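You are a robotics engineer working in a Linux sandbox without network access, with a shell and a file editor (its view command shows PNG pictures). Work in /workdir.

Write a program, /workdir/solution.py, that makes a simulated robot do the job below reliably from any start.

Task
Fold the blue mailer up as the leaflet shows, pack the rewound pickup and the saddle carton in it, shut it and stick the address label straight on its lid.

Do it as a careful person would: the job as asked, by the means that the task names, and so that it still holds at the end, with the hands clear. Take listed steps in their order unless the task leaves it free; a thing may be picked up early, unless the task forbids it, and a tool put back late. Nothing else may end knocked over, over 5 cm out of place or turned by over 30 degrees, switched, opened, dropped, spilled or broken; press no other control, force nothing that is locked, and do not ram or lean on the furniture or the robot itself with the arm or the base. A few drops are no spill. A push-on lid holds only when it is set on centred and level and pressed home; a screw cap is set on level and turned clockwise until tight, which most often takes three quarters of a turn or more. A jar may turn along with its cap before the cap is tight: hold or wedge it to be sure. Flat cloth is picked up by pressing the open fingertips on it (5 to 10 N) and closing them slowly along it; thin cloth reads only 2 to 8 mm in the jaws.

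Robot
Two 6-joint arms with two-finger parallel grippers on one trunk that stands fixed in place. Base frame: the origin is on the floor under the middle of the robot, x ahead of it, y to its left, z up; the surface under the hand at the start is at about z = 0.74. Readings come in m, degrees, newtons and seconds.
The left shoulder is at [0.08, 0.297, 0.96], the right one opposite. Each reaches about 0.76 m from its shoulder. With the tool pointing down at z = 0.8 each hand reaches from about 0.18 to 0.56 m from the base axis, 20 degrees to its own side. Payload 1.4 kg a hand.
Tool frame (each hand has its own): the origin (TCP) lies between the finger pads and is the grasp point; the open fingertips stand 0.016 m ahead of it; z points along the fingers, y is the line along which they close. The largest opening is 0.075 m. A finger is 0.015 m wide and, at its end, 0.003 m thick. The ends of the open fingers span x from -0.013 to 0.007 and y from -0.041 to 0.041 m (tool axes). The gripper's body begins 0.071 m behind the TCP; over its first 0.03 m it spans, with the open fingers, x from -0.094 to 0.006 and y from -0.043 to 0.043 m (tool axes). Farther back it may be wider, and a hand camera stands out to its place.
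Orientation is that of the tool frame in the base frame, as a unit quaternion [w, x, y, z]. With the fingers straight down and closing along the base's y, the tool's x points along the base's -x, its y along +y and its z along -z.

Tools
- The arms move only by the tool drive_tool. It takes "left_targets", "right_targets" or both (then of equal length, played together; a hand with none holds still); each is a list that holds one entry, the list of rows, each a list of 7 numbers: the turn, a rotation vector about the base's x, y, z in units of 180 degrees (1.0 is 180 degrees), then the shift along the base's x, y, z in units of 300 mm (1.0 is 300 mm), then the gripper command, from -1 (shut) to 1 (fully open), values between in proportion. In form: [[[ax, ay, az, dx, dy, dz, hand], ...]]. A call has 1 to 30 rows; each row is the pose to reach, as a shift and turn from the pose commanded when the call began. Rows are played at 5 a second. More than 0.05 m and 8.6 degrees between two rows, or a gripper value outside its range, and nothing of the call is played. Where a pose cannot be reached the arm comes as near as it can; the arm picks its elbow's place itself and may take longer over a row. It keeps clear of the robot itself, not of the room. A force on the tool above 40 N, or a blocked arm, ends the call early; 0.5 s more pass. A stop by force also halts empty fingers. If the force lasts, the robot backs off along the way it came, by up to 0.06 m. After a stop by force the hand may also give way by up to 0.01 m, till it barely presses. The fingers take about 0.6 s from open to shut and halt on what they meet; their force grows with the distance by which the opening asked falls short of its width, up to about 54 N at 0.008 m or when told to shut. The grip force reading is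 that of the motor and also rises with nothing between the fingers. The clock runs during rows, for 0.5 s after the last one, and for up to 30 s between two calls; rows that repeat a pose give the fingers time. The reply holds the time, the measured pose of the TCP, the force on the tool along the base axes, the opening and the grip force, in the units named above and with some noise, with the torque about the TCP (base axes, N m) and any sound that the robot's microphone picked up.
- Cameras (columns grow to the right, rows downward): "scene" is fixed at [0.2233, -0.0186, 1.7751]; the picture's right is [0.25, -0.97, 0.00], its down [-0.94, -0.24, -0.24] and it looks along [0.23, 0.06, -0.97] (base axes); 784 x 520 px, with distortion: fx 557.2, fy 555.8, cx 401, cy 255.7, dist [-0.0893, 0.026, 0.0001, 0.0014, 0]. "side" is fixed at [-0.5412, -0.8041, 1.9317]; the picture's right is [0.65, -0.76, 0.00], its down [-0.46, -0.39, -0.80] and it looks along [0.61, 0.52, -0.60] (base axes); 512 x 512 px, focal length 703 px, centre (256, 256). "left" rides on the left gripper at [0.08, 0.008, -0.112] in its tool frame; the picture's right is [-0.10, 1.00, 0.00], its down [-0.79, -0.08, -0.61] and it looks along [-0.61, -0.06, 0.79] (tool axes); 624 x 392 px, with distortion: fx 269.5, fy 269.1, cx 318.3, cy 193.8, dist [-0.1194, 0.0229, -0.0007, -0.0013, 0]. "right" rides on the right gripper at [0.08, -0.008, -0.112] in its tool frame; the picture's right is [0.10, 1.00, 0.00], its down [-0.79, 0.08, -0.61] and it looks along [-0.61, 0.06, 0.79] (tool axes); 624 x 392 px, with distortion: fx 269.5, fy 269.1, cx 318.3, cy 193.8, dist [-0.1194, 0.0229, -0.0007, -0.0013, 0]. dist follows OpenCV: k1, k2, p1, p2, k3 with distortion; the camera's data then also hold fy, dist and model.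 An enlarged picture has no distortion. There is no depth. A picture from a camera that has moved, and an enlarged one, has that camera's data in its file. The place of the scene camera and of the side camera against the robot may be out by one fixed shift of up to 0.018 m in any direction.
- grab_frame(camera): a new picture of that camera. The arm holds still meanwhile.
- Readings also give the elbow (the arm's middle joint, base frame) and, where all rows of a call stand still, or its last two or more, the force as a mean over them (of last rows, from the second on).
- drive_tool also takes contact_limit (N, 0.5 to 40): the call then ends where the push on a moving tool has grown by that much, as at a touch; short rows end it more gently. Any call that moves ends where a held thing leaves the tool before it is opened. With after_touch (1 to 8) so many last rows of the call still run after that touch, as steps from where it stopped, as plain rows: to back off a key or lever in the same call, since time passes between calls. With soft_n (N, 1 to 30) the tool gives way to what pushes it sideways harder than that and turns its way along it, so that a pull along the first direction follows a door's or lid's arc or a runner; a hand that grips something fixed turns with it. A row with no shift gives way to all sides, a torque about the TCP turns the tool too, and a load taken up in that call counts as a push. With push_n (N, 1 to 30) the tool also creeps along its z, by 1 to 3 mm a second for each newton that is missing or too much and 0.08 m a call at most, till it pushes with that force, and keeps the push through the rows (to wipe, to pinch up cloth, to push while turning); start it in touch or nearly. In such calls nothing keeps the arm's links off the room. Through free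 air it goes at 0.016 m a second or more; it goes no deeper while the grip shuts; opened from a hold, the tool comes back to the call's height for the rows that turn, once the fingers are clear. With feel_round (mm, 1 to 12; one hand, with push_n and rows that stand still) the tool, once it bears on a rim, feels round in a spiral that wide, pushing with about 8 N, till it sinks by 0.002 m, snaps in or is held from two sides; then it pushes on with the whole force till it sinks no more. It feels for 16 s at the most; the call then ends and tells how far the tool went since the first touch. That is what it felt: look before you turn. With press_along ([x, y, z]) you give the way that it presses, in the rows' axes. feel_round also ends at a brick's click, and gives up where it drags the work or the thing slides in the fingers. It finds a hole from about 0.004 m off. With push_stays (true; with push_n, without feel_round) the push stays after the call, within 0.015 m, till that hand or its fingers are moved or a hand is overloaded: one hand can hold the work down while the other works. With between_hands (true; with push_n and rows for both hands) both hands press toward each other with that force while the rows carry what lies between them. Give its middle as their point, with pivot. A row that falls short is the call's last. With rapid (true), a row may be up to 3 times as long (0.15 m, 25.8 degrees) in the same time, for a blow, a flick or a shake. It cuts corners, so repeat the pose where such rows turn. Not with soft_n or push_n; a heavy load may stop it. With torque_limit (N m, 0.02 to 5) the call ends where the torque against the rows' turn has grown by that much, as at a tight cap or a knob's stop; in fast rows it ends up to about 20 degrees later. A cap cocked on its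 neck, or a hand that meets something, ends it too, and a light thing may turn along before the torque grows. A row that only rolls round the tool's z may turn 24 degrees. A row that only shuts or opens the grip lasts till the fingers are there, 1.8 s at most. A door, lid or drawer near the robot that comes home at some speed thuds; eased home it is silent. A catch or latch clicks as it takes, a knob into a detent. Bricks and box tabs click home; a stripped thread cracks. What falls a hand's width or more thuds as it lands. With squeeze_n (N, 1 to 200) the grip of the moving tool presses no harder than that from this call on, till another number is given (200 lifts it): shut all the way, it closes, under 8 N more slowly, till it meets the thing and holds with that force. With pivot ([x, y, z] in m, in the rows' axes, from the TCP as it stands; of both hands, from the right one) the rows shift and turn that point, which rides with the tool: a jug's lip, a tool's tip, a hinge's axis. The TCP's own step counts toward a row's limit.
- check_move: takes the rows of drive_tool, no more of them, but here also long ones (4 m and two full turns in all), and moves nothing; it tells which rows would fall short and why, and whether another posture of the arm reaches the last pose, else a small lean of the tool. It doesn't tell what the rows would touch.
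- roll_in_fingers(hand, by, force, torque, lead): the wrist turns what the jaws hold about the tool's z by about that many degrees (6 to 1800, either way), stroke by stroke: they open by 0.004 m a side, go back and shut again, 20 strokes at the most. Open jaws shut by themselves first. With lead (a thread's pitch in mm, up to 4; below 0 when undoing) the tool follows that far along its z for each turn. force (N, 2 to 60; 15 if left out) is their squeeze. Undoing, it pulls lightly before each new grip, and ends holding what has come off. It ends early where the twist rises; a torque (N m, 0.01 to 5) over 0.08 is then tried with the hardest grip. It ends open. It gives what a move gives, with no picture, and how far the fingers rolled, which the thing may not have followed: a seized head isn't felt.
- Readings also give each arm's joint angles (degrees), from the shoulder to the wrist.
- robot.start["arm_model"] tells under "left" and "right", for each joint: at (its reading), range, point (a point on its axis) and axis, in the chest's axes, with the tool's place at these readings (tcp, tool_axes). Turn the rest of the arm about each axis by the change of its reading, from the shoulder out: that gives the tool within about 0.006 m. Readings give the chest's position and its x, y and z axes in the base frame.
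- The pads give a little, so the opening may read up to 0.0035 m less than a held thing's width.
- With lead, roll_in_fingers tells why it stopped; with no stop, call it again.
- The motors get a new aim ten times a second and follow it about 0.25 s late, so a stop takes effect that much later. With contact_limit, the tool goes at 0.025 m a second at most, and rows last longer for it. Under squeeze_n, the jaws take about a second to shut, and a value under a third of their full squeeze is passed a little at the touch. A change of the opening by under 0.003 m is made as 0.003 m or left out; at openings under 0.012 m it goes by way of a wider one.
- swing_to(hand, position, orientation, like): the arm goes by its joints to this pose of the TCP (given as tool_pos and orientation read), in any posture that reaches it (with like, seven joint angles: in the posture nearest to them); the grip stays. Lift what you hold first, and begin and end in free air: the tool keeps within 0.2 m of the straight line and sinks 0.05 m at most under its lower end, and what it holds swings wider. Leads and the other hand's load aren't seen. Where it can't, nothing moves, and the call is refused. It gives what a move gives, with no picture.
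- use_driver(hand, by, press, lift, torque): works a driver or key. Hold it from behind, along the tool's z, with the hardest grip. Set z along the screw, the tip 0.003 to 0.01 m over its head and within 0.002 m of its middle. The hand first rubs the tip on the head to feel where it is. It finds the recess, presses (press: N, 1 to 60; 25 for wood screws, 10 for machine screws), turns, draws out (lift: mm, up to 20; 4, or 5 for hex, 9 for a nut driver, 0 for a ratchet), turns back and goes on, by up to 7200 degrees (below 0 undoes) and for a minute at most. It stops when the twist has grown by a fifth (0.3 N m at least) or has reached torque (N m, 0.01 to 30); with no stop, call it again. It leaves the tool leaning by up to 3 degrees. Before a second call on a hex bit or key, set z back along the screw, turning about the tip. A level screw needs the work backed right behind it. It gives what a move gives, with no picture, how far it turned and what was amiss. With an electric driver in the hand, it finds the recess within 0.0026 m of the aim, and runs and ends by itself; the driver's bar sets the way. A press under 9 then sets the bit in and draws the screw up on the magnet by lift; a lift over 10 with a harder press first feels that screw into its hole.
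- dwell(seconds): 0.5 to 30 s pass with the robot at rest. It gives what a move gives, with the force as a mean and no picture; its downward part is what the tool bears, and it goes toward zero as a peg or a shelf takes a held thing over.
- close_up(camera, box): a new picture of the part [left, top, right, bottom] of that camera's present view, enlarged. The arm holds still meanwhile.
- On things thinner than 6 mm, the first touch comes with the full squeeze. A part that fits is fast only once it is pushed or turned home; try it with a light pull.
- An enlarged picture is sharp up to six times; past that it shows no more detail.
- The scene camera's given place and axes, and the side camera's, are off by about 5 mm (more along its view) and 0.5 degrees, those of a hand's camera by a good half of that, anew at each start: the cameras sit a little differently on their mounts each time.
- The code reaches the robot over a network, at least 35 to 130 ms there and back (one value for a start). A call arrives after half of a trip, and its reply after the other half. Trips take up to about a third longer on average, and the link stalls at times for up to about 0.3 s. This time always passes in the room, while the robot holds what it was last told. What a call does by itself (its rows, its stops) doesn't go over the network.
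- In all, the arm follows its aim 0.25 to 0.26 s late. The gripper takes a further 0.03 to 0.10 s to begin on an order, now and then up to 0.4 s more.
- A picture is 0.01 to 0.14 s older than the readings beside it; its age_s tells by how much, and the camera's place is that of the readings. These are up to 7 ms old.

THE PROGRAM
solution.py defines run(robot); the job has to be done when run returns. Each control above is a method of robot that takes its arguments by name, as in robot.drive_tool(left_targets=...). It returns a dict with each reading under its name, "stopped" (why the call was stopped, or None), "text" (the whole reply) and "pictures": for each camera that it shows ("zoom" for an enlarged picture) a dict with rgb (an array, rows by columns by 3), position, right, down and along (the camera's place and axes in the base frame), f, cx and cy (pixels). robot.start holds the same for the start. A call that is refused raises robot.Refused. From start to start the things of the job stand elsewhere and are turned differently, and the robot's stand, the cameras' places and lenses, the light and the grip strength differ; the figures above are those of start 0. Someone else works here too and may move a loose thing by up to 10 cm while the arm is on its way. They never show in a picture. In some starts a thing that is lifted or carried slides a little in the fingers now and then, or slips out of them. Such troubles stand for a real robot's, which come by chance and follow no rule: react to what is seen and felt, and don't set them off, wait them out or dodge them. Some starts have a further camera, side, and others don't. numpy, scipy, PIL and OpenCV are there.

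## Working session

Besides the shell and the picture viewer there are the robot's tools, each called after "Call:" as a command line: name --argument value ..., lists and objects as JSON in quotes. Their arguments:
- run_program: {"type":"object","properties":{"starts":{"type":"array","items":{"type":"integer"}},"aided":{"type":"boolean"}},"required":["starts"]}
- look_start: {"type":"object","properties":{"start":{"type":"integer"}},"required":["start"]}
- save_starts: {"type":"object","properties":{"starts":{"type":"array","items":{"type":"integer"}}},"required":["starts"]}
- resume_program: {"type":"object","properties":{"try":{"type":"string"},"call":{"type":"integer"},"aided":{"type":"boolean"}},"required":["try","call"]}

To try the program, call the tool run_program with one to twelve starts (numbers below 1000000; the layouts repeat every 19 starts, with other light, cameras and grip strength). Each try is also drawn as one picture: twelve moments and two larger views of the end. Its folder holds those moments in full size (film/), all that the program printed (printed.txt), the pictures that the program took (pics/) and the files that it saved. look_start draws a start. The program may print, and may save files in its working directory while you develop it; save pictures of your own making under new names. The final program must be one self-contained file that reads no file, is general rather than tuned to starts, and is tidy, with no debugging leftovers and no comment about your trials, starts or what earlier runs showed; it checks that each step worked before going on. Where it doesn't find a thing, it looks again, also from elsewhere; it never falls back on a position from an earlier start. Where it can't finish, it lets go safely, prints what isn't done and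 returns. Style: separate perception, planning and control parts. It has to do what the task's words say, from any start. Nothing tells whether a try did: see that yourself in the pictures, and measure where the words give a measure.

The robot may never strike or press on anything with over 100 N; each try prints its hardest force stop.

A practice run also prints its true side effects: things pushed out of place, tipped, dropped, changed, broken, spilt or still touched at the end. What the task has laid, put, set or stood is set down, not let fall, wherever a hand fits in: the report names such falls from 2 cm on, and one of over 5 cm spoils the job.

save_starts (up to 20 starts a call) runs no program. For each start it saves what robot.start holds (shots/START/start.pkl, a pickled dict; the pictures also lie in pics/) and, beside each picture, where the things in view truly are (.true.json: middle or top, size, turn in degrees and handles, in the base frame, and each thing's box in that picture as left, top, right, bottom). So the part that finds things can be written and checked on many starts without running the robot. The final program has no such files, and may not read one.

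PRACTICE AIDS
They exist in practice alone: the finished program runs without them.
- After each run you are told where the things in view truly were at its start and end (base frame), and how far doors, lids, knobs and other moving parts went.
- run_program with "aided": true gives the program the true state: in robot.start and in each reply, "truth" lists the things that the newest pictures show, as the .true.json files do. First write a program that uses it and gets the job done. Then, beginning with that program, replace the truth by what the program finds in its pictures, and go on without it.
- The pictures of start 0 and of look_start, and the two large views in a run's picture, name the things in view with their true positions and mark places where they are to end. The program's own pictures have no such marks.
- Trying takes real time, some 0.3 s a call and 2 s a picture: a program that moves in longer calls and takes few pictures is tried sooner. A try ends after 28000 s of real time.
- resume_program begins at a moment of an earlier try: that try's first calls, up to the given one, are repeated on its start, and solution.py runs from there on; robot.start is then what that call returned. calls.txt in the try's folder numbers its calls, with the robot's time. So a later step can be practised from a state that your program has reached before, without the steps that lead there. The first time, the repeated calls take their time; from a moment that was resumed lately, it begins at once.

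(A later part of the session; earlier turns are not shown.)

```bash
cd /workdir && sed -n 520,600p src/70_job.py && cat src/60_control.py
```

```text
                self.perform(self.choose(press_ways(self.mailer, [(0, -30, 0)]))[0])
            self.inspect_lid()

        self.achieve("shut the lid", lambda: "lid" in self.fast, step)

    def label_on_feeder(self):
        return self.things["feeder"] @ pose(LABEL_ON_FEEDER)

    def peels(self):
        """The ways in which the label can be peeled off the feeder."""
        return [way for way in peel_ways(self.label_on_feeder()) if best_way(self.rig.arms, self.room, self.mailer, [way])[1]]

    def peel(self, grip):
        above = peel_stroke(self.mailer, self.label_on_feeder(), grip)[0][0]
        self.park("left")
        self.go("right", above.pose, above.opening)
        amiss = read_label(self.rig.look("right"), self.label_on_feeder())
        if amiss is None:
            self.note("feeder", self.find("feeder", HAUNTS["feeder"]))
            raise Setback("the label was not where it had been")
        self.note("feeder", self.label_on_feeder() @ amiss @ inverse(pose(LABEL_ON_FEEDER)))
        take, there, back = peel_stroke(self.mailer, self.label_on_feeder(), grip)
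        self.play("right", take, hold=4)
        self.play("right", there + back)
        if read_label(self.rig.look("right"), self.label_on_feeder()) is not None:
            raise Setback("the label did not come off the feeder")

    def label_in_hand(self, way):
        """How the label is off its expected place in the right hand's fingers, as the left hand's camera sees it."""
        as_right_has_it, hanging = self.mailer, hanging_label(way.details[0][0] + LABEL_DROOP, LABEL_HOVER)
        others = swept(self.rig.arms["right"], sum(way.strokes(self.mailer), []))
        view = self.look_with([Way("left", 0, look_stroke, (10, 10, 100), hanging[:3, 2] + Z / 2)], others)
        amiss, self.mailer = read_label(view, self.mailer.frame @ hanging), as_right_has_it
        return np.eye(4) if amiss is None else amiss

    def stick_label(self):
        peels = self.peels()
        way = self.way_for(lambda mailer: stick_ways(mailer, peels))
        self.peel(*way.details)
        self.approach("right", way.strokes(self.mailer)[0])
        self.play("right", way.strokes(self.mailer)[0][:1])
        take, there, back = self.choose([Way("right", 0, stick_stroke, *way.details, self.label_in_hand(way))])[1]
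        self.play("right", take + there)
        self.labelled, self.pins["right"] = True, there[-1:] + back
        self.pin("left", best_help(self.rig.arms, self.room, way, there[-1:] + back)[1])
        self.unpin("right")

    def label(self):
        self.achieve("stick the label on", lambda: self.labelled, self.stick_label)
        rows = [(LABEL_ON_LID[0], y, opening) for opening in (0, 38) for y in np.linspace(35, -33, 6)]
        self.perform(self.choose(press_ways(self.mailer, rows))[0])

    def finish(self):
        """See that the lid stays shut and that the label is on it, and take the hands clear."""
        amiss = read_label(self.inspect_lid(), self.mailer.frame @ pose(LABEL_ON_LID))
        self.shut_lid()
        for hand in HANDS:
            self.park(hand)
        if amiss is None or abs(yaw_of(amiss)) > 6:
            raise Trouble("the label is not straight on the lid")


def run(robot):
    job = Job(robot)
    steps = {"find the things": job.get_ready, "clear the table": job.clear_table, "raise the front and back walls": job.raise_walls,
             "fold the ears in": job.fold_ears, "roll the side walls over": job.roll_sides, "pack": job.pack,
             "fold the tuck and the wings": job.fold_flaps, "shut the lid": job.shut_lid, "stick the label on": job.label,
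             "check the parcel": job.finish}
    try:
        for name, step in list(steps.items()):
            step()
            del steps[name]
        print("The mailer is packed, shut and labelled.")
    except (Trouble, robot.Refused) as trouble:
        print(f"Stopped: {trouble}. Not done: {'; '.join(steps)}.")
        job.let_go()
# ======================================================================================
# Control
# ======================================================================================

HARDEST_PUSH = 8.5


class Rig:
    """Drives the arms along true fingertip poses and takes calibrated pictures."""

    def __init__(self, robot):
        self.robot = robot
        self.reply = start = robot.start
        self.arms = {hand: Arm(hand, start["arm_model"][hand], start["chest position"]) for hand in HANDS}
        self.calibration = Calibration(self.arms)
        self.lenses = {name: View(picture) for name, picture in start["pictures"].items()}
        self.mounts = {hand: inverse(self.read_tip(hand)) @ self.lenses[hand].given for hand in HANDS}
        self.command = {hand: self.read_tip(hand) for hand in HANDS}
        self.grip = dict.fromkeys(HANDS, FULL_OPENING)
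        self.unsure = set()
        self.clicks = 0

    def read_tip(self, hand):
        w, x, y, z = self.reply[f"{hand}_orientation"]
        axes = Rotation.from_quat([x, y, z, w]).as_matrix()
        return pose(1000 * np.array(self.reply[f"{hand}_tool_pos"]), axes) @ TIP_IN_TOOL

    def motor(self, hand):
        return np.radians(np.array(self.reply[f"{hand}_joint angles"])[REAL_JOINTS])

    def tip(self, hand):
        """Where the fingertips truly are."""
        arm = self.arms[hand]
        return arm.forward(arm.true_joints(arm.solve(self.read_tip(hand))[0]))

    def opening(self, hand):
        return 1000 * self.reply[f"{hand}_opening"]

    def force(self, hand):
        return np.array(self.reply[f"{hand}_wrist_force"])

    def balls(self, hand):
        return self.arms[hand].balls(self.arms[hand].solve(self.tip(hand))[0][None], self.opening(hand))

    def claims(self, hand):
        """The spheres that the other arm has to keep clear of: where this one is, and where it is told to be."""
        arm = self.arms[hand]
        return np.concatenate([self.balls(hand), arm.balls(arm.solve(self.command[hand])[0][None], self.opening(hand))])

    def commanded(self, hand, stop):
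        """The pose to command so that the fingertips truly come to a stop's pose and press with its force."""
        arm = self.arms[hand]
        q, slack = arm.solve(stop.pose)
        if slack < -12:
            raise Trouble(f"a pose is out of the {hand} arm's reach")
        return arm.forward(arm.aim(q, stop.force))

    def follow(self, hand, stops, hold=1, **options):
        """Move a hand through some stops and keep it at the last for some rows; gives False if the robot cut the move short."""
        poses = np.array([self.command[hand]] + [self.commanded(hand, stop) for stop in stops])
        grips = np.array([self.grip[hand]] + [stop.opening for stop in stops])
        steps = np.array([stop.speed for stop in stops]) / 5
        durations = [np.linalg.norm(np.diff(poses[:, :3, 3], axis=0), axis=1) / np.minimum(steps, 42),
                     np.linalg.norm(turn_between(poses[:-1], poses[1:]), axis=1) / np.minimum(steps * 0.6, 7.5),
                     np.abs(np.diff(grips)) / (2 * steps)]
        clock = np.r_[0, np.cumsum(1e-6 + np.max(durations, 0))]
        times = np.r_[np.linspace(0, clock[-1], int(np.ceil(clock[-1])) + 1)[1:], [clock[-1]] * hold]
        places = np.interp(times, clock, np.arange(len(clock)))
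        legs = np.minimum(places.astype(int), len(stops) - 1)
        rows = [(blend(*poses[leg:leg + 2], place - leg), grip) for leg, place, grip in zip(legs, places, np.interp(times, clock, grips))]
        nudges = 0
        while rows:
            played, why = self.send(hand, rows[:30], **options)
            rows = rows[played:]
            if "out of reach" in why and nudges < 6:
                nudges, away = nudges + 1, self.arms[hand].mirror * Y if "other arm" in why else X
                rows = [(pose((3 + nudges) * max(1 - i / 10, 0) * away) @ tip, grip) for i, (tip, grip) in enumerate(rows)]
            elif why and "left the tool" not in why:
                return False
            if why:
                rows = self.lead_in(hand, *rows[0]) + rows[1:]
        return True

    def push(self, hand, stops, holding=None):
        """Follow stops that press on the card; where the fingers lag, press harder until they get there.

        If the other hand holds the card at a stop, it takes up the push, and the stops go along as far as it gives."""
        def given(stop):
            return self.tip(other) @ inverse(held) @ stop.pose if holding else stop.pose

        arm, other, more = self.arms[hand], OTHER[hand], 0.0
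        held = self.tip(other)
        for stop in stops:
            way, q = unit(stop.force if stop.toward is None else stop.toward), arm.solve(stop.pose)[0]
            give, planned = (arm.forward(q + arm.lead(q, way)) - stop.pose)[:3, 3] @ way, stop.force @ way
            for _ in range(4):
                more = np.clip(more, -planned, HARDEST_PUSH - planned)
                if holding:
                    self.follow(other, [Stop(holding.pose, stop.mailer, 0, holding.force - stop.force * (1, 1, 0), speed=150)], hold=0)
                self.follow(hand, [Stop(given(stop), stop.mailer, stop.opening, stop.force + more * way, speed=stop.speed)], hold=0)
                lag, hardest = (given(stop) - self.tip(hand))[:3, 3] @ way, planned + more > HARDEST_PUSH - 0.1
                more += 0.9 * lag / give
                if lag < 3 or hardest:
                    break

    def lead_in(self, hand, tip, grip):
        """Rows from the present command to another that is near."""
        return [(blend(self.command[hand], tip, share), grip) for share in (0.25, 0.5, 0.75, 1)]

    def send(self, hand, rows, **options):
        """Play (pose, opening) rows; gives how many were played and, if not all, why."""
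        before = self.command[hand]
        start, tools = before @ inverse(TIP_IN_TOOL), np.array([tip for tip, _ in rows]) @ inverse(TIP_IN_TOOL)
        targets = np.c_[turn_between(start, tools) / 180, (tools - start)[:, :3, 3] / 300, [2 * grip / FULL_OPENING - 1 for _, grip in rows]]
        self.reply = self.robot.drive_tool(**{f"{hand}_targets": [targets.tolist()]}, **options)
        self.clicks += "click" in self.reply["text"]
        short = re.search(r"out of reach.*?row (\d+)(.*?)(?:short by ([\d.]+) m|$)", self.reply["text"], re.M)
        why = self.reply["stopped"] or (short[0] if short else "")
        row = re.search(r"row (\d+)", why)
        last = min(int(row[1]), len(rows)) - 1 if row else len(rows) - 1
        self.command[hand], self.grip[hand] = rows[last]
        if self.reply["stopped"]:
            self.take_readings(renew=OTHER[hand] if "left the tool" in why else None)
        elif short:
            before = rows[last - 1][0] if last else before
            step = np.linalg.norm((self.command[hand] - before)[:3, 3]) + 1e-6
            self.command[hand] = blend(self.command[hand], before, min(1000 * float(short[3] or 0) / step, 1))
            self.unsure.add(hand)
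        return last + (not why), why

    def take_readings(self, renew):
        """After a stop both arms are told to stay where they are; one of them may have its push renewed."""
        pushing, self.command = self.command, {hand: self.read_tip(hand) for hand in HANDS}
        self.unsure = set(HANDS)
        if renew and np.linalg.norm((pushing[renew] - self.command[renew])[:3, 3]) > 8:
            self.send(renew, self.lead_in(renew, pushing[renew], self.grip[renew]))

    def settle(self, hand):
        """After a stop or a row that fell short it is not known just where a hand is told to be; in free air, tell it anew."""
        if hand in self.unsure:
            tip = self.read_tip(hand)
            with contextlib.suppress(self.robot.Refused):
                self.reply = self.robot.swing_to(hand=hand, position=self.reply[f"{hand}_tool_pos"], like=self.reply[f"{hand}_joint angles"],
                                                 orientation=self.reply[f"{hand}_orientation"])
            self.command[hand] = tip
            self.unsure.remove(hand)

    def wait(self, seconds):
        self.reply = self.robot.dwell(seconds=seconds)

    def look(self, camera, around=None, radius=None):
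        """A picture, enlarged to a ball round a point if one is given."""
        if around is None:
            self.reply = self.reply | self.robot.grab_frame(camera=camera)
            return self.placed(View(self.reply["pictures"][camera]), camera)
        lens = self.lenses[camera]
        frame = self.camera_frame(camera)
        half = radius * lens.focal[0] / np.linalg.norm(around - frame[:3, 3]) * lens.size / lens.size[1]
        half = np.clip(half, lens.size / 12, lens.size / 2 - 1)
        middle = np.clip(lens.project(around, frame), half, lens.size - half)
        self.reply = self.reply | self.robot.close_up(camera=camera, box=[int(v) for v in (*middle - half, *middle + half)])
        return self.placed(View(self.reply["pictures"]["zoom"]), camera)

    def camera_frame(self, camera):
        mount = small_motion(self.calibration.mounts.get(camera, np.zeros(6)))
        return (self.tip(camera) @ self.mounts[camera] if camera in HANDS else self.lenses[camera].given) @ mount

    def placed(self, view, camera):
        if camera in HANDS:
            arm = self.arms[camera]
            view.hand, view.mount = camera, self.mounts[camera]
            view.motor = arm.solve(self.read_tip(camera))[0]
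            view.sag = arm.sag(view.motor)
        view.frame = self.camera_frame(camera)
        view.arms = np.concatenate([np.c_[self.balls(hand)[0], BALL_RADII] for hand in HANDS])
        return view
```

```bash
cd /workdir && sed -n 1,330p src/55_strokes.py
```

```text
# ======================================================================================
# Planning: the strokes that fold the card
# ======================================================================================

def all_attitudes():
    """The hand's axes for every lean up to 72 degrees and every roll."""
    leans = [np.eye(3)] + [turn((cos(way), sin(way), 0), 12 * ring) for ring in range(1, 7)
                           for way in np.arange(0, 360, 360 / (8, 12, 18, 24, 36, 36)[ring - 1])]
    return np.array([lean @ turn(Z, roll) @ DOWN for lean in leans for roll in np.arange(0, 360, 22.5)])


ATTITUDES = all_attitudes()
LEANS = np.degrees(np.arccos(-ATTITUDES[:, 2, 2]))
LIFT_OPENING = 44.0
TUCK_FOLD = 120.0
PIN_FORCE, DRAG = 22.0, 1.2
LATCH_FORCES = (10, 15, 20, 25)
LABEL_FREE, LABEL_DROOP, LABEL_HOVER = 71.0, 4.0, 30.0
OUTER, INNER = -1, 1
CAMERA, SIGHT = np.array([80.0, 0, -128]), unit((-0.35, 0, 0.94))
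TIP_BALLS = HAND_BALLS[HAND_BALLS[:, 2] > -50]


def tip_poses(mailer, point, *normals):
    """Poses of the shut fingers whose tip rests, at a point, on planes with these normals."""
    axes = mailer.frame[:3, :3] @ ATTITUDES
    return pose(point + sum((np.abs(normal @ axes) @ (6.5, 3, 0))[:, None] * normal for normal in normals), axes)


def grip_axes(panel, slope, slant, sign):
    """Axes, in the flat blank's frame, of a hand that meets a panel's free edge.

    The fingers close across a plane that rises from the crease at the slope, and slant within that plane."""
    back = turn(Z, slant) @ PANELS[panel].outward
    return turn(PANELS[panel].axis, slope) @ np.c_[np.cross(back, sign * Z), sign * Z, -back]


def grip_pose(mailer, panel, tip, slant, sign):
    """The fingers on both faces of a panel, their tips at a point of the flat blank."""
    return mailer.panel_frames()[panel] @ pose((*tip, CARD / 2), grip_axes(panel, 0, slant, sign))


def push_stop(mailer, panel, point, force=0.0, gap=0.0, face=OUTER, finger=0, opening=0.0, touch=(), attitudes=ATTITUDES,
              flank=8.0, **more):
    """One finger (1 or -1), or both shut (0), on a face of a panel, the tip over a point of the flat blank.

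    Where the finger leans past the panel's edge, its flank bears on that edge instead, which is avoided beyond some millimetres."""
    frame, outline, axes = mailer.panel_frames()[panel], PANELS[panel], mailer.frame[:3, :3] @ attitudes
    centres, radii = np.split(TIP_BALLS[finger * TIP_BALLS[:, 1] >= 0], [3], 1)
    balls = centres @ np.swapaxes(frame[:3, :3].T @ axes, 1, 2)
    beside = np.maximum(((balls[..., :2] + point) @ outline.normals.T - outline.limits).max(-1), 0)
    reach = np.sqrt(np.maximum(radii.T ** 2 - beside ** 2, 0))
    depths = np.where((reach > 0) | (radii.T < 1.6), reach - face * balls[..., 2], -np.inf)
    depth = depths.max(1)
    heights = CARD / 2 + face * (CARD / 2 + gap + depth)
    places = apply(frame, np.c_[np.tile(point, (len(depth), 1)), heights]) - finger * opening / 2 * axes[:, :, 1]
    stop = Stop(pose(places, axes), mailer, opening, -face * force * frame[:3, 2], (panel, *touch), **more)
    stop.cost += 1.7 * (1 + attitudes[:, 2, 2]) + ((depth - depths[:, radii[:, 0] < 2].max(1)) / flank) ** 2
    return stop


def bent(mailer, shares, slope):
    """The mailer with a chain of creases bent further, each by its share, until the last panel has a slope."""
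    more = max(slope - sum(mailer.angles[name] for name in shares), 0)
    return mailer.folded({name: mailer.angles[name] + share * more for name, share in shares.items()})


def pad_stop(mailer, panel, shares, point, lean, slant, sign, below=0.0, beyond=0.0, press=0.0, lift=0.0,
             opening=LIFT_OPENING, speed=30):
    """The end of the outer finger's pad at a point of a panel's underside, or below it or farther in."""
    frame = mailer.panel_frames()[panel]
    along = -frame[:3, :3] @ PANELS[panel].outward
    axes = mailer.frame[:3, :3] @ grip_axes(panel, 90 - lean, slant, sign)
    at = apply(frame, (*point, 0)) + beyond * along - below * Z
    at[2] = max(at[2], mailer.frame[2, 3] + 3 * sin(lean) + 6 * abs(sin(slant)))
    return Stop(pose(at + sign * axes[:, 1] * opening / 2, axes), mailer, opening, press * along + lift * frame[:3, 2],
                ("table", *shares), speed=speed, toward=frame[:3, 2])


def pry_stroke(mailer, panel, edge, shares, slope, slant, sign):
    """Press a finger's pad against a cut edge that lies on the table and draw it up by friction."""
    def stop(state, **more):
        return pad_stop(state, panel, shares, edge, 7, slant, sign, **more)

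    stops = [stop(mailer, below=-22, beyond=-6, speed=50), stop(mailer, below=9, beyond=-6, lift=-3.5),
             stop(mailer, below=9, beyond=5, press=7, lift=-3.5), stop(mailer, below=9, beyond=5, press=7, lift=-3)]
    stops += [stop(bent(mailer, shares, part * slope), beyond=5, press=7, lift=1.5 + part, speed=10 + 15 * part) for part in (0.1, 0.3, 0.5, 0.75, 1)]
    raised = stops[-1].mailer
    stops.append(stop(raised, beyond=-10, speed=60))
    stops[-1].mailer = mailer.sprung_back({name: (0.7 if len(shares) == 1 else 1) * raised.angles[name] for name in shares})
    return stops[:4], stops[4:-1], stops[-1:]


def scoop_stroke(mailer, panel, edge, tip, shares, slope, slant, sign):
    """Bring a finger under the edge of a panel that stands a little off the table, slide in and grip it."""
    def stop(state, lean, slanted, point=edge, **more):
        return pad_stop(state, panel, shares, point, lean, slanted * slant, sign, **more)

    stops = [stop(mailer, 12, 0.3, below=-20, beyond=-9, speed=50), stop(mailer, 12, 0.3, below=9, beyond=-9, lift=-1.5),
             stop(mailer, 12, 0.3, below=9, beyond=2, press=4.5, lift=-1.5)]
    for part in (0.4, 0.55, 0.7, 0.85, 1):
        stops.append(stop(bent(mailer, shares, part * slope), 12 + (78 - slope) * (part - 0.25) / 0.75, part,
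                          below=4, beyond=4 * part + 2, press=5 - 3 * part, lift=1))
    state = stops[-1].mailer
    stops.append(stop(state, 90 - slope, 1, tip, opening=16))
    stops[-1].ignore = (panel,)
    return stops + [Stop(grip_pose(state, panel, tip, slant, sign), state, 0, touch=("table", *shares), ignore=(panel,), speed=25)]


def hold_down(mailer, wall, angle, opening):
    """The force with which a hand that turns a wall has to keep the base on the table."""
    return -Z * (0 if opening else 0.7 + mailer.torque(wall, angle) / 80)


def ear_grip(mailer, wall, side, tip, slant, sign):
    """Makes the stops of a hand that holds a wall's ear; the ear may be bent to any angle that leaves it room."""
    s, w, ear = SIDE[side], 1 if wall == "back" else -1, f"{side} {wall} ear"

    def stop(angle, opening=0.0, back=0.0, bends=np.arange(0, 61, 7.5), speed=45):
        bends = np.array([bend for bend in bends if 43.5 * sin(bend - 4) * -cos(angle) < 3.5 * sin(angle)] or [0])
        poses = [grip_pose(mailer.folded({wall: angle, ear: bend}), ear, (s * tip[0], w * tip[1]), s * w * slant, sign)
                 @ pose(-back * Z) for bend in bends]
        return Stop(poses, mailer.folded({wall: angle}), opening, hold_down(mailer, wall, angle, opening),
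                    ("table", wall, f"{side} wing"), (ear,), bends ** 2 / 2500, speed)
    return stop


def turn_and_leave(stop, mailer, wall, ear, first, top):
    """Turn a gripped wall to an angle; then back to where it will rest, and let go."""
    rested = mailer.sprung_back({wall: top}, held=True).folded({ear: min(mailer.angles[ear], 8)})
    rest, bend = rested.angles[wall], mailer.angles[ear] / 2
    there = [stop(angle) for angle in np.linspace(first, top, 2 + int((top - first) / 13))[1:-1]] + [stop(top, bends=[-6 if top < 120 else 0])]
    back = [stop(angle, speed=60) for angle in np.linspace(top, rest, 5)[1:]]
    for part, share in zip(back, (0.75, 0.5, 0.25, 0)):
        part.force = share * there[-1].force - (1 - share) * 0.7 * Z
    leave = [stop(rest, 26, away, np.maximum(bend + np.array([-15, -7, 0, 7]), 0), 60) for away in (0, 22, 45)]
    leave[-1].mailer = rested
    return there, back + leave


def raise_stroke(mailer, wall, side, top, tip, slope, slant, sign):
    """Scoop up an ear and turn its wall up by it: the stops to take hold, to turn, and to leave."""
    s, w, ear = SIDE[side], 1 if wall == "back" else -1, f"{side} {wall} ear"
    take = scoop_stroke(mailer, ear, (s * 127.5, w * 76), (s * tip[0], w * tip[1]), {ear: 1}, slope, s * w * slant, sign)
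    mailer = mailer.sprung_back({ear: slope})
    return take, *turn_and_leave(ear_grip(mailer, wall, side, tip, slant, sign), mailer, wall, ear, mailer.angles[wall], top)


def regrip_stroke(mailer, wall, side, top, tip, ahead, slant, sign):
    """Grip the ear of a half-raised wall, the hand some degrees ahead of the wall, and turn the wall on."""
    ear, stop = f"{side} {wall} ear", ear_grip(mailer, wall, side, tip, slant, sign)
    first, bends = mailer.angles[wall] + ahead, np.maximum(mailer.angles[ear] + np.array([-15, -7, 0, 7]), 0)
    take = [stop(first, opening, away, bends) for opening, away in ((48, 45), (48, 22), (48, 0), (0, 0))]
    for part in take[:-1]:
        part.mailer = mailer
        part.poses[:, :3, 3] += stop(mailer.angles[wall], bends=bends[:1]).pose[:3, 3] - take[-1].pose[:3, 3]
    return take, *turn_and_leave(stop, mailer, wall, ear, first, top)


def edge_hold_stroke(mailer, panel, angle, tip, depth, slant, sign, press):
    """Grip a raised panel, which brings its crease to an angle, just to have a hold on the mailer."""
    def stop(opening, away, state, press=0.0):
        axes = grip_pose(held, panel, tip, slant, sign)[:3, :3]
        return Stop(pose(grip_pose(state, panel, tip, slant, sign)[:3, 3], axes) @ pose(-away * Z), state, opening,
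                    -Z * press, ("table", "tuck", *(name for name in PANELS if PANELS[name].parent == panel)), (panel,))

    held = mailer.folded({panel: angle})
    opened = [stop(44, part * depth, mailer) for part in (0, 0.5, 1)]
    return opened[::-1] + [stop(0, 0, held)], [stop(0, 0, held, press)], [stop(0, 0, held)] + opened


def tipped(mailer, tilt=None):
    """The mailer rocked back until it lies on its lid, with its base and front wall in the air; or part of the way."""
    back = mailer.angles["back"] - (0 if mailer.angles["base"] > 10 else 3)
    return mailer.folded({"back": back, "base": back if tilt is None else tilt})


def tip_stroke(mailer, along):
    """Press the half-raised lid down to the table, where it stays."""
    def press(share, gap=0.0):
        return push_stop(tipped(mailer, share * tipped(mailer).angles["base"]), "lid", (along, 135), gap=gap, face=INNER, speed=45,
                         touch=("table", "back"))
    return [press(0, 14), press(0)], [press(share) for share in (0.3, 0.6, 0.9)], [press(1, 25)]


def lay_stroke(mailer, along, first, top, slant, sign):
    """Grip the front wall of the tipped mailer, the fingers at some slope, and lay the base down with that wall upright."""
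    def stop(tilt, slope, opening=0.0, away=0.0, state=None):
        held = mailer.folded({"base": tilt, "front": slope - tilt})
        grip = grip_pose(held, "front", (along, -91), slant, sign)
        grip[:3, 3] = grip_pose(state or held, "front", (along, -91), slant, sign)[:3, 3]
        return Stop(grip @ pose(-away * Z), state or held, opening, -Z * (0 if opening else 0.5 + (slope - tilt) / 40),
                    ("table", "front", *EARS["front"]), () if opening else ("front",), speed=60)

    mailer = tipped(mailer)
    tilt, rested = mailer.angles["base"], mailer.sprung_back({"front": top}).folded({"base": 0, "back": mailer.angles["back"] + 3})
    take = [stop(tilt, first, opening, away, mailer) for opening, away in ((56, 42), (56, 20), (56, 0), (0, 0))]
    there = [stop(tilt * (1 - share), first + share * (top - first)) for share in (0.25, 0.5, 0.75, 1)]
    return take, there, [stop(0, 76), stop(0, 76, 50, 0, rested), stop(0, 76, 50, 30, rested)]


def front_stroke(mailer, along):
    """Push the half-raised front wall right over."""
    def push(angle, load=1.0, gap=0.0, reach=46):
        return push_stop(mailer.folded({"front": angle}), "front", (along, -HALF_DEPTH - reach), load * mailer.torque("front", angle) / reach,
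                         gap, touch=EARS["front"], speed=45)

    now, rest = mailer.angles["front"], mailer.sprung_back({"front": FULL_FOLD}, held=True).angles["front"]
    there = [push(angle) for angle in (60, 76, 92, 108, 124, 137, 147) if angle > now + 4]
    return [push(now, 0, 12), push(now, 0)], there, [push(130, 0.6), push(112, 0.3), push(95, 0), push(rest, 0, 10)]


def ear_stroke(mailer, wall, side):
    """Push the ear of a raised wall right round; low down, and dragging it down so that the wall stays up."""
    s, w, ear = SIDE[side], 1 if wall == "back" else -1, f"{side} {wall} ear"

    def push(angle, load=0.0, gap=0.0, drag=0.0):
        state = mailer.folded({ear: angle, wall: mailer.angles[wall] + drag * max(84 - mailer.angles[wall], 0)})
        stop = push_stop(state, ear, (s * 117, w * (69 - 6 * drag)), load * mailer.torque(ear, angle) / 37, gap, touch=("table", "base"), flank=1.0, speed=55)
        stop.force[2] -= 1.2 * drag * (load > 0)
        return stop

    now = mailer.angles[ear]
    course = ((25, 2, 0), (50, 2, 0), (75, 1.5, 0.3), (100, 1, 0.7), (120, 1, 1), (138, 0.7, 1), (152, 0.5, 1))
    there = [push(angle, load, 0, drag) for angle, load, drag in course if angle > now + 5]
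    return [push(now, 0, 13), push(now)], there, [push(130, 0.5, 0, 1), push(105, 0.1, 0, 1), push(88, 0, 3, 1), push(88, 0, 14)]


def side_creases(side):
    return [f"{side} {part}" for part in ("outer", "top", "inner")]


def side_parts(side):
    return [*side_creases(side), f"{side} front ear", f"{side} back ear"]


def flap_stop(mailer, side, sign, part, reach, wall, hem, lean, opening=0.0, inward=0.0, up=0.0, gap=0.0, speed=35):
    """The inner finger on a side flap's inner wall, or the outer finger on its outer wall; the fingers close across the creases."""
    s, (outer, top, inner), panel = SIDE[side], side_creases(side), f"{side} {part}"
    ears = [f"{side} {wall} ear" for wall in EARS]
    angles = {outer: wall, top: min(hem, 90), inner: hem - 90} | dict.fromkeys(ears, wall)
    state = mailer.folded({name: max(angle, mailer.angles[name]) for name, angle in angles.items()})
    attitudes = np.array([grip_axes(outer, 90 - lean, s * slant, sign) for slant in range(-40, 11, 10)])
    stop = push_stop(state, panel, (PANELS[panel].hinge[0] + s * reach, 0), 0, gap, OUTER, sign if panel == inner else -sign, opening,
                     ("table", outer, top, inner), attitudes, speed=speed, ignore=(outer, top, inner, *ears) if panel == outer else ())
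    stop.force = mailer.direction(-s * inward, 0, up)
    return stop


def stand_stroke(mailer, side, sign):
    """Get a finger under a side flap and lift it, close to its creases, until its outer wall stands."""
    outer, top, inner = side_creases(side)
    stop = functools.partial(flap_stop, mailer.folded({top: 7, inner: 15}), side, sign, "inner")
    take = [stop(72, 0, 0, 56, gap=14), stop(44, 0, 0, 58, gap=2)]
    there = [stop(*row) for row in ((33, 10, 36, 58, 0, 0.5, 1), (21, 22, 42, 60, 0, 1, 1), (13, 40, 45, 60, 0, 2, 0.5),
                                    (13, 62, 48, 60, 0, 2, 0), (13, 78, 50, 60, 0, 2, -0.5), (13, 90, 52, 60, 0, 2, -1))]
    back = [stop(13, 70, 40, 60, speed=60), stop(13, 48, 30, 60, gap=12, speed=60)]
    back[-1].mailer = back[-1].mailer.folded({outer: 50, top: 10, inner: 20})
    return take, there, back


def roll_stroke(mailer, side, sign):
    """Back a side flap's outer wall with one finger, curl the flap over the ears with the other, and pinch it home.

    A crease goes soft once it is bent, so the curl begins close to the top crease, which would otherwise stay straight."""
    outer, top, inner = side_creases(side)
    stop = functools.partial(flap_stop, mailer.folded({wall: max(mailer.angles[wall], 86) for wall in EARS}), side, sign)
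    if mailer.angles[top] + mailer.angles[inner] < 65:
        take = [stop("inner", 13, 0, 0, 60, gap=12), stop("inner", 13, 0, 0, 60)]
        lift = [stop("inner", 13, 64, 42, 60, 12, 1.5, -0.5), stop("inner", 13, 80, 48, 60, 28, 2, -1)]
    else:
        take = [stop("outer", 44, 0, 0, 60, 54, gap=14), stop("outer", 44, 0, 0, 60, 54)]
        lift = [stop("outer", 44, 72, 0, 60, 46, 2.5)]
    curl = [stop("outer", *row) for row in ((44, 90, 55, 60, 31, 3, -2), (41, 90, 80, 50, 30, 2.5, -4), (38, 90, 92, 32, 40, 2, -3),
                                            (37, 90, 104, 16, 46, 2, -3), (35, 90, 122, 0, 42, 0, -3), (28, 90, 145, 0, 31, -1, -3),
                                            (27, 90, 165, 0, 20, 0, 2), (27, 90, 180, 0, 10, 0, 2))]
    curl[-1].peak = -LATCH_FORCES[-2] * Z
    leave = [stop("outer", 25, 90, 180, 0, 40, gap=15) for _ in range(2)]
    leave[1].poses = pose(62 * Z) @ leave[1].poses
    leave[1].mailer = leave[1].mailer.folded({outer: 54, top: 42, inner: 66})
    return take, lift + curl, leave


def brace_stroke(mailer, side, lean, swing):
    """Lay the slanting edges of the open fingers on both ears of one side and press them down, which stands the walls upright."""
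    s = SIDE[side]
    axes = mailer.frame[:3, :3] @ turn(Z, swing) @ turn(Y, s * lean) @ turn(Z, 90 - 90 * s) @ DOWN

    def stop(share, force, up=0.0, speed=30):
        state = mailer.folded({wall: mailer.angles[wall] + share * (91 - mailer.angles[wall]) for wall in EARS})
        front, back = (apply(state.panel_frames()[f"{side} {wall} ear"], (s * 116, w * 98.3, CARD / 2)) for wall, w in zip(EARS, (-1, 1)))
        opening = np.clip((back - front) @ mailer.direction(0, 1) - 8, 0, FULL_OPENING)
        return Stop(pose((front + back) / 2 + up * Z + axes @ (15, 0, 9), axes), state, opening, -force * Z,
                    ignore=[f"{side} {wall} ear" for wall in EARS], speed=speed)

    return [stop(0, 0, 18), stop(0, 3)], [stop(0, 7), stop(0.5, 9), stop(1, 12)], [stop(1, 0, 4), stop(1, 0, 25, 60)]


def tuck_stroke(mailer, along):
    """Push the tuck over while the other hand holds the lid."""
    def push(angle, load=1.0, gap=0.0, reach=40):
        return push_stop(mailer.folded({"tuck": angle}), "tuck", (along, LID_END + reach), load * mailer.torque("tuck", angle) / reach,
                         gap, touch=("lid",), flank=3.0, speed=55)

    now, rest = mailer.angles["tuck"], mailer.sprung_back({"tuck": TUCK_FOLD}, held=True).angles["tuck"]
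    there = [push(angle) for angle in np.linspace(12, TUCK_FOLD, 8) if angle > now + 4]
    return [push(now, 0, 13), push(now, 0)], there, [push(98, 0.6), push(80, 0.3), push(rest, 0), push(rest, 0, 14)]


def wing_stroke(mailer, side):
    """Push a wing of the upright lid right round, low down so that the lid gives little."""
    wing = f"{side} wing"

    def push(angle, load=0.0, gap=0.0, lid=0.0):
        state = mailer.folded({wing: angle, "lid": mailer.angles["lid"] + lid})
        return push_stop(state, wing, (SIDE[side] * 109, 155), load * mailer.torque(wing, angle) / 37, gap, touch=("lid",), flank=2.0, speed=55)

    now = mailer.angles[wing]
    course = ((22, 1, 5), (45, 1, 8), (70, 1, 5), (95, 1, 0), (118, 1, -3), (138, 1, -4), (155, 1, -5))
    there = [push(angle, load, 0, lid) for angle, load, lid in course if angle > now + 5]
    return [push(now, 0, 13), push(now)], there, [push(132, 0.5), push(108, 0.1), push(88, 0, 3), push(88, 0, 14)]


def shut_stroke(mailer, leaning, slant, sign):
    """Wedge lid and tuck between the fingers, lower them until the tuck is behind the front wall, and press the lid home.

    The tuck is bent no further than it must be, since its spring is what keeps the lid shut."""
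    def stop(lid, lean, depth, opening, press=0.0, down=0.0, gap=0.0):
        frame = mailer.folded({"lid": lid}).panel_frames()["lid"]
        behind, across = apply(frame, (0, LID_END - depth, -gap)), mailer.direction(0, -cos(leaning * lean), -sin(leaning * lean))
```

```bash
cd /workdir && sed -n 330,610p src/55_strokes.py
```

```text
        behind, across = apply(frame, (0, LID_END - depth, -gap)), mailer.direction(0, -cos(leaning * lean), -sin(leaning * lean))
        _, along, inside = apply(inverse(frame), behind + opening * across) - (0, LID_END, CARD)
        tuck = np.clip(np.degrees(np.arctan2(inside, along)), min(mailer.angles["tuck"], 90), 180) if inside > 0 else 90
        back = turn(across, slant) @ np.cross(across, mailer.direction(1, 0))
        axes = np.c_[np.cross(back, sign * across), sign * across, -back]
        return Stop(pose(behind + across * opening / 2 + 6 * abs(sin(slant)) * back, axes), mailer.folded({"lid": lid, "tuck": tuck}),
                    opening, press * frame[:3, 2] - down * Z, ("lid", "tuck", "front"), speed=32, toward=frame[:3, 2])

    now = mailer.angles["lid"]
    take = [stop(now, now / 2, *row) for row in ((-44, 48, 0, 0, 11), (-16, 48, 0, 0, 11), (4, 47, 0, 2, 10), (14, 42, 0, 3, 5), (25, 37, 0, 3.5))]
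    lower = [stop(*row) for row in ((14, 6, 27, 36, 2, 3), (28, 14, 30, 35, 3, 2), (42, 22, 32, 35, 3, 1), (56, 29, 34, 34, 3), (68, 34, 35, 34, 3), (76, 36, 35, 35, 3))
             if row[0] > now + 5]
    home = [stop(*row) for row in ((76, 22, 34, 42, 3), (78, 8, 31, 52, 3), (84, 0, 28, 60, 3), (96, 0, 26, 60, 8))]
    return take, lower + home, [stop(90, 0, 26, 60), stop(90, 0, 26, 60, gap=25)]


def spots_near(x, y, xs, ys):
    """Places to hold the card down, each with a cost for its distance from the best."""
    return [(a, b, np.hypot(a - x, b - y) / 30) for a in xs for b in ys]


def ear_spots(wall, side):
    s, w = SIDE[side], 1 if wall == "back" else -1
    return spots_near(-s * 10, w * 10, [-s * x for x in (10, 35, 50)], [w * y for y in (-15, 10)])


def far_spots(side):
    return spots_near(-SIDE[side] * 45, 0, [-SIDE[side] * x for x in (25, 45, 60)], (-18, 0, 18))


def pry_ways(mailer, panel):
    """Ways to lift an ear or a side flap that lies on the table, so that it stays a little off it."""
    side, part = panel.split()[:2]
    s = SIDE[side]
    if part in EARS:
        edges, shares, slope, spots = [(s * 127.5, 76 if part == "back" else -76)], {panel: 1}, 42, ear_spots(part, side)
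    else:
        edges, shares, slope, spots = [(s * 204.3, y) for y in (-22, 22)], dict(zip(side_creases(side), (0.03, 0.27, 0.7))), 51, far_spots(side)
    return [Way(side, abs(slant) / 10, pry_stroke, panel, edge, shares, slope, slant, sign, spots=spots, pushes=True)
            for edge in edges for slant in (0, 20, -20) for sign in (1, -1)]


def raise_ways(mailer):
    return [Way(hand, (100 - top) / 10, raise_stroke, "back", hand, top, (109, 88), 45, slant, SIDE[hand],
                spots=ear_spots("back", hand), lifts=f"{hand} back ear")
            for hand in HANDS for top in (100, 88) for slant in (31, 34)]


def tip_ways(mailer):
    return [Way(hand, 0, tip_stroke, SIDE[hand] * 45) for hand in HANDS]


def lay_ways(mailer):
    return [Way(hand, (first - 60) / 25 + (100 - top) / 40 + slant / 40, lay_stroke, SIDE[hand] * 32, first, top, SIDE[hand] * slant, sign)
            for hand in HANDS for first in (60, 76) for top in (100, 90) for slant in (0, 22) for sign in (1, -1)]


def front_ways(mailer):
    return [Way(hand, along / 60, front_stroke, SIDE[hand] * along,
                spots=spots_near(0, 15, [-SIDE[hand] * x for x in (0, 15, 30, 45)], (10, 30))) for hand in HANDS for along in (22, 40)]


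def overfold_ways(mailer):
    return [Way(hand, ahead / 25 + mailer.angles[f"{OTHER[hand]} back ear"] / 10, regrip_stroke, "back", hand, 143, (111, 85), ahead, slant, -SIDE[hand],
                spots=spots_near(-SIDE[hand] * 120, 0, [-SIDE[hand] * x for x in (120, 135, 165)], (-30, 0)))
            for hand in HANDS for ahead in (12, 22) for slant in (55, 59)]


def ear_ways(mailer, wall, side):
    return [Way(side, 0, ear_stroke, wall, side, spots=far_spots(side))]


def stand_ways(mailer, side):
    return [Way(side, 0, stand_stroke, side, sign, spots=far_spots(side), lifts=f"{side} inner") for sign in (1, -1)]


def roll_ways(mailer, side):
    """The first side is rolled with the walls braced upright; after that they stand, and the box is held by its front wall."""
    holds = front_hold_ways(mailer, OTHER[side], 10) if mailer.angles[f"{OTHER[side]} inner"] > 70 else brace_ways(mailer, OTHER[side])
    return [Way(side, 0, roll_stroke, side, sign, holds=holds) for sign in (1, -1)]


def front_hold_ways(mailer, hand, press=0.7):
    return [Way(hand, 0.3 + abs(slant - 20) / 50, edge_hold_stroke, "front", np.clip(mailer.angles["front"], 76, 89), (SIDE[hand] * 30, -93), 42,
                SIDE[hand] * slant, sign, press) for slant in (0, 22, 38) for sign in (1, -1)]


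def brace_ways(mailer, side):
    return [Way(side, abs(lean - 42) / 8 + abs(swing) / 15, brace_stroke, side, lean, swing) for lean in (42, 34) for swing in (0, 15, -15, 28, -28)]


def tuck_ways(mailer):
    return [Way(hand, along / 60, tuck_stroke, SIDE[hand] * along, holds=lid_hold_ways(mailer, OTHER[hand]), pushes=True)
            for hand in HANDS for along in (-10, 10, 35)]


def lid_hold_ways(mailer, hand):
    """The lid is gripped across a flat wing, the fingers slanting so that their heel stays clear of the tuck."""
    s = SIDE[hand]
    return [Way(hand, abs(slant - 56) / 40, edge_hold_stroke, "lid", max(mailer.angles["lid"], 0), (s * 59, 155), 70, -s * slant, sign, 5)
            for slant, sign in ((40, -s), (52, -s), (64, -s), (74, s), (82, s))]


def wing_ways(mailer, side):
    return [Way(side, 0, wing_stroke, side, holds=front_hold_ways(mailer, OTHER[side], 12), pushes=True)]


def shut_ways(mailer):
    return [Way(hand, abs(slant) / 15 + 4 * (1 - leaning), shut_stroke, leaning, slant, sign, pushes=True)
            for hand in HANDS for leaning in (1, 0.8) for slant in (0, 15, -15) for sign in (1, -1)]


def ear_hold_stroke(mailer, wall, side, slant, sign):
    """Scoop up the ear of a flat wall just to have a hold on the mailer."""
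    take = raise_stroke(mailer, wall, side, 0, (105, 80), 45, slant, sign)[0]
    held = take[-1]
    leave = [held] + [Stop(held.pose @ pose(-away * Z), held.mailer, 18, touch=held.touch, ignore=held.ignore) for away in (0, 20, 45)]
    leave[-1].mailer = mailer.sprung_back({f"{side} {wall} ear": 45})
    return take, [], leave


def holding_ways(mailer):
    """Ways to take hold of the mailer in order to slide it."""
    ways = []
    for hand, (wall, angle) in itertools.product(HANDS, ((wall, mailer.angles[wall]) for wall in EARS)):
        s = SIDE[hand]
        if angle < 12:
            ways += [Way(hand, 3 + abs(slant) / 30, ear_hold_stroke, wall, hand, slant, s, spots=ear_spots(wall, hand), lifts=f"{hand} {wall} ear")
                     for slant in (0, 20, -15)]
        elif wall == "front" and angle > 40:
            ways += front_hold_ways(mailer, hand)
    return ways


def carry(stop, goal):
    """Stops that slide the mailer to another place, against its drag, while the hand holds it as at this stop."""
    start = stop.mailer.frame
    count = int(np.ceil(np.linalg.norm((goal - start)[:2, 3]) / 50 + np.linalg.norm(turn_between(start, goal)) / 14 - 0.01))
    stops = [stop.at(blend(start, goal, (i + 1) / count)) for i in range(count)]
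    for before, after in zip([stop] + stops, stops):
        after.force += DRAG * unit((after.pose - before.pose)[:3, 3])
    return stops


def thing_stop(mailer, name, frame, pitch, roll, apart, up, opening, speed=55):
    """The fingers across a thing's width, or some way above that."""
    grip = pose((0, 0, 6), turn(Y, pitch) @ turn(Z, roll) @ DOWN)
    stop = Stop(pose(up * Z) @ frame @ grip, mailer, min(SIZES[name][1] + opening, 72), speed=speed,
                touch=("table", "base", "front", "back", "lid", "tuck"), ignore=(name,))
    stop.apart = apart
    return stop


def pick_stroke(mailer, name, start, pitch, roll):
    stop = functools.partial(thing_stop, mailer, name, start, pitch, roll, True)
    return [stop(55, 30), stop(25, 30), stop(0, 30, 40), stop(0, -7, 30)], [stop(22, -7)], []


def transfer_stroke(mailer, name, start, pitch, roll, goal):
    """Grip a thing; lift it and lower it at a goal, from over the box's walls if that is where it goes; and leave it."""
    in_box = np.linalg.norm(goal[:3, 3] - mailer.point(0, 0)) < 60
    take, lift, _ = pick_stroke(mailer, name, start, pitch, roll)
    stop, high = functools.partial(thing_stop, mailer, name, goal, pitch, roll, not in_box), 72 if in_box else 22
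    return take, lift + [stop(high, -7), stop(high / 2, -7), stop(8, -7), stop(-1, -7, 20)], [stop(0, 4, 20), stop(35, 4), stop(75, 4)]


def pick_ways(name, start):
    return [Way(hand, abs(pitch) / 30, pick_stroke, name, start, pitch, roll) for hand in HANDS for roll in (0, 180) for pitch in (0, 14, -14, 26, -26)]


def transfer_ways(picks, goals):
    """Ways to take a thing to one of some (pose, cost) goals after one of some ways to pick it up."""
    return [Way(pick.hand, pick.cost + cost, transfer_stroke, *pick.details, goal @ pose(axes=turn(Z, flip)))
            for pick in picks for goal, cost in goals for flip in (0, 180)]


def berths(mailer, name):
    """Where a thing is set down in the box, as (pose, cost); tilted a little for the hand to clear the lid."""
    rows = {"carton": ((19, 17), (19, 23)), "pickup": ((-15, 4), (-13, 8))}[name]
    return [(mailer.frame @ pose((0, y, CARD + SIZES[name][1] / 2 * sin(tilt)), turn(X, tilt)), i / 2) for i, (y, tilt) in enumerate(rows)]


def label_stop(mailer, label, grip, tip, opening=0.0, away=0.0, speed=40):
    """The fingers, at a slope and a slant, on the near end of a label; their tips at a point in the frame where it lies."""
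    slope, slant, sign = grip
    across = turn(X, -slope) @ Z
    back = turn(across, slant) @ turn(X, -slope) @ -Y
    axes = np.c_[np.cross(back, sign * across), sign * across, -back]
    return Stop(label @ pose(tip + (away + 6 * abs(sin(slant))) * back, axes), mailer, opening, touch=("lid",), ignore=("feeder",), speed=speed)


def peel_stroke(mailer, label, grip):
    """Grip the end of the label that overhangs the feeder, and peel the label off."""
    def stop(lifted, *more, up=0.0):
        stop = label_stop(mailer, label, grip, (0, lifted - 40, up) - (lifted - 16) * turn(X, -grip[0]) @ Y, *more)
        stop.apart = True
        return stop

    return [stop(25, 52, 45), stop(25, 52, 20), stop(25, 52), stop(25, 0, 0, 25)], [stop(45), stop(65), stop(80)], [stop(80, up=45)]


def hanging_label(slope, up):
    """The pose, in the mailer's frame, of the label at a slope with its far end some way above where that is to be stuck."""
    return pose(np.add(LABEL_ON_LID, (0, 40, up)), turn(X, -slope)) @ pose(-40 * Y)


def stick_stroke(mailer, grip, amiss=np.eye(4)):
    """Set the far end of the held label on the lid, lower the rest about it, and draw the fingers out.

    Amiss is how the label is off its expected place in the fingers."""
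    def stop(slope, *more, up=0.0):
        chord, label = LABEL_FREE * (1 - 0.1 * np.radians(hanging - slope) ** 2), hanging_label(slope, up)
        flat = mailer.frame @ label @ inverse(label @ amiss) @ pose(LABEL_ON_LID)
        return label_stop(mailer, flat, grip, (0, 40, up) - chord * turn(X, -slope) @ Y, *more)

    hanging = grip[0] + LABEL_DROOP
    there = [stop(slope) for slope in np.linspace(hanging, 12, 5)]
    return [stop(hanging, up=LABEL_HOVER), stop(hanging, up=6)], there, [stop(12, 8, away) for away in (0, 14, 28, 50)]


def look_stroke(mailer, target, side):
    """The hand's camera looks at a point of the mailer, at best from a given side."""
    axes, askew = mailer.frame[:3, :3] @ ATTITUDES, np.degrees(np.arccos(-ATTITUDES @ SIGHT @ unit(side)))
    return [Stop(pose(mailer.point(*target) - axes @ (CAMERA + 245 * SIGHT), axes), mailer, cost=askew ** 2 / 100)], [], []


def press_stroke(mailer, spots, pitch, roll):
    """Press on the lid at some spots (x, y, the fingers' opening), one after the other."""
    def stop(x, y, opening, up, force=0.0):
        axes = turn(X, pitch) @ turn(Z, roll) @ DOWN
        return Stop(mailer.frame @ pose((x, y, LID_TOP + up + 6 * abs(sin(pitch))), axes), shut, opening, -force * Z, ("lid", "tuck"), speed=60)

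    shut = mailer.folded({"lid": 91, "tuck": 89})
    presses = [stop(*spot, *press) for spot in spots for press in ((9,), (0, 4), (0, 10), (0, 10), (9,))]
    return [stop(*spots[0], 60)], presses, [stop(*spots[-1], 60)]


def peel_ways(label):
    return [Way("right", abs(slope - 42) / 10 + abs(slant) / 20, peel_stroke, label, (slope, slant, sign))
            for slope in (36, 45, 54) for slant in (0, 20, -20) for sign in (1, -1)]


def stick_ways(mailer, peels):
    return [Way("right", peel.cost, stick_stroke, peel.details[1], spots=spots_near(20, 18, (5, 20), (10, 25))) for peel in peels]


def press_ways(mailer, spots):
    return [Way(hand, abs(pitch) / 20 + (hand == "right"), press_stroke, spots, pitch, roll) for hand in HANDS for pitch in (0, 15, 28) for roll in (90, -90)]


def lying_flat(mailer):
    return [name for name in PANELS if abs(mailer.panel_frames()[name][2, 2]) > 0.995]


def pin_stop(mailer, spots, aside=0.0):
    """The stop of a hand that holds the card down, at best leaning aside (along X) by some degrees; spots are (x, y, cost)."""
    steep = LEANS < 50
    leaning = 2.7 * ((ATTITUDES[steep, :2, 2] + (sin(aside), 0)) ** 2).sum(1) * (3 if aside else 1)
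    cost = np.concatenate([leaning + extra for _, _, extra in spots])
    poses = np.concatenate([tip_poses(mailer, mailer.point(x, y, LID_TOP if mailer.angles["lid"] > 80 else CARD), Z)[steep] for x, y, _ in spots])
    return Stop(poses, mailer, 0, -PIN_FORCE * Z, ("table", *lying_flat(mailer)), cost=cost, speed=30)


def plan_pin(arm, room, stop, states, others):
    """Choose a pinning pose that is clear of the other arm and of the mailer in all its states."""
    order = np.argsort(stop.cost)
    best = np.inf
    for first in range(0, len(order), 400):
        chosen = order[first:first + 400]
        if stop.cost[chosen[0]] > best:
            break
        cost = rate(arm, room, stop, chosen, others)
        for state in states:
            chosen, cost = chosen[np.isfinite(cost)], cost[np.isfinite(cost)]
            cost = np.maximum(cost, rate(arm, room, Stop(stop.poses, state, stop.opening, touch=stop.touch), chosen, None))
        cost += stop.cost[chosen]
        if cost.min(initial=np.inf) < best:
            best, stop.pose = cost.min(), stop.poses[chosen[cost.argmin()]]
    return best
```

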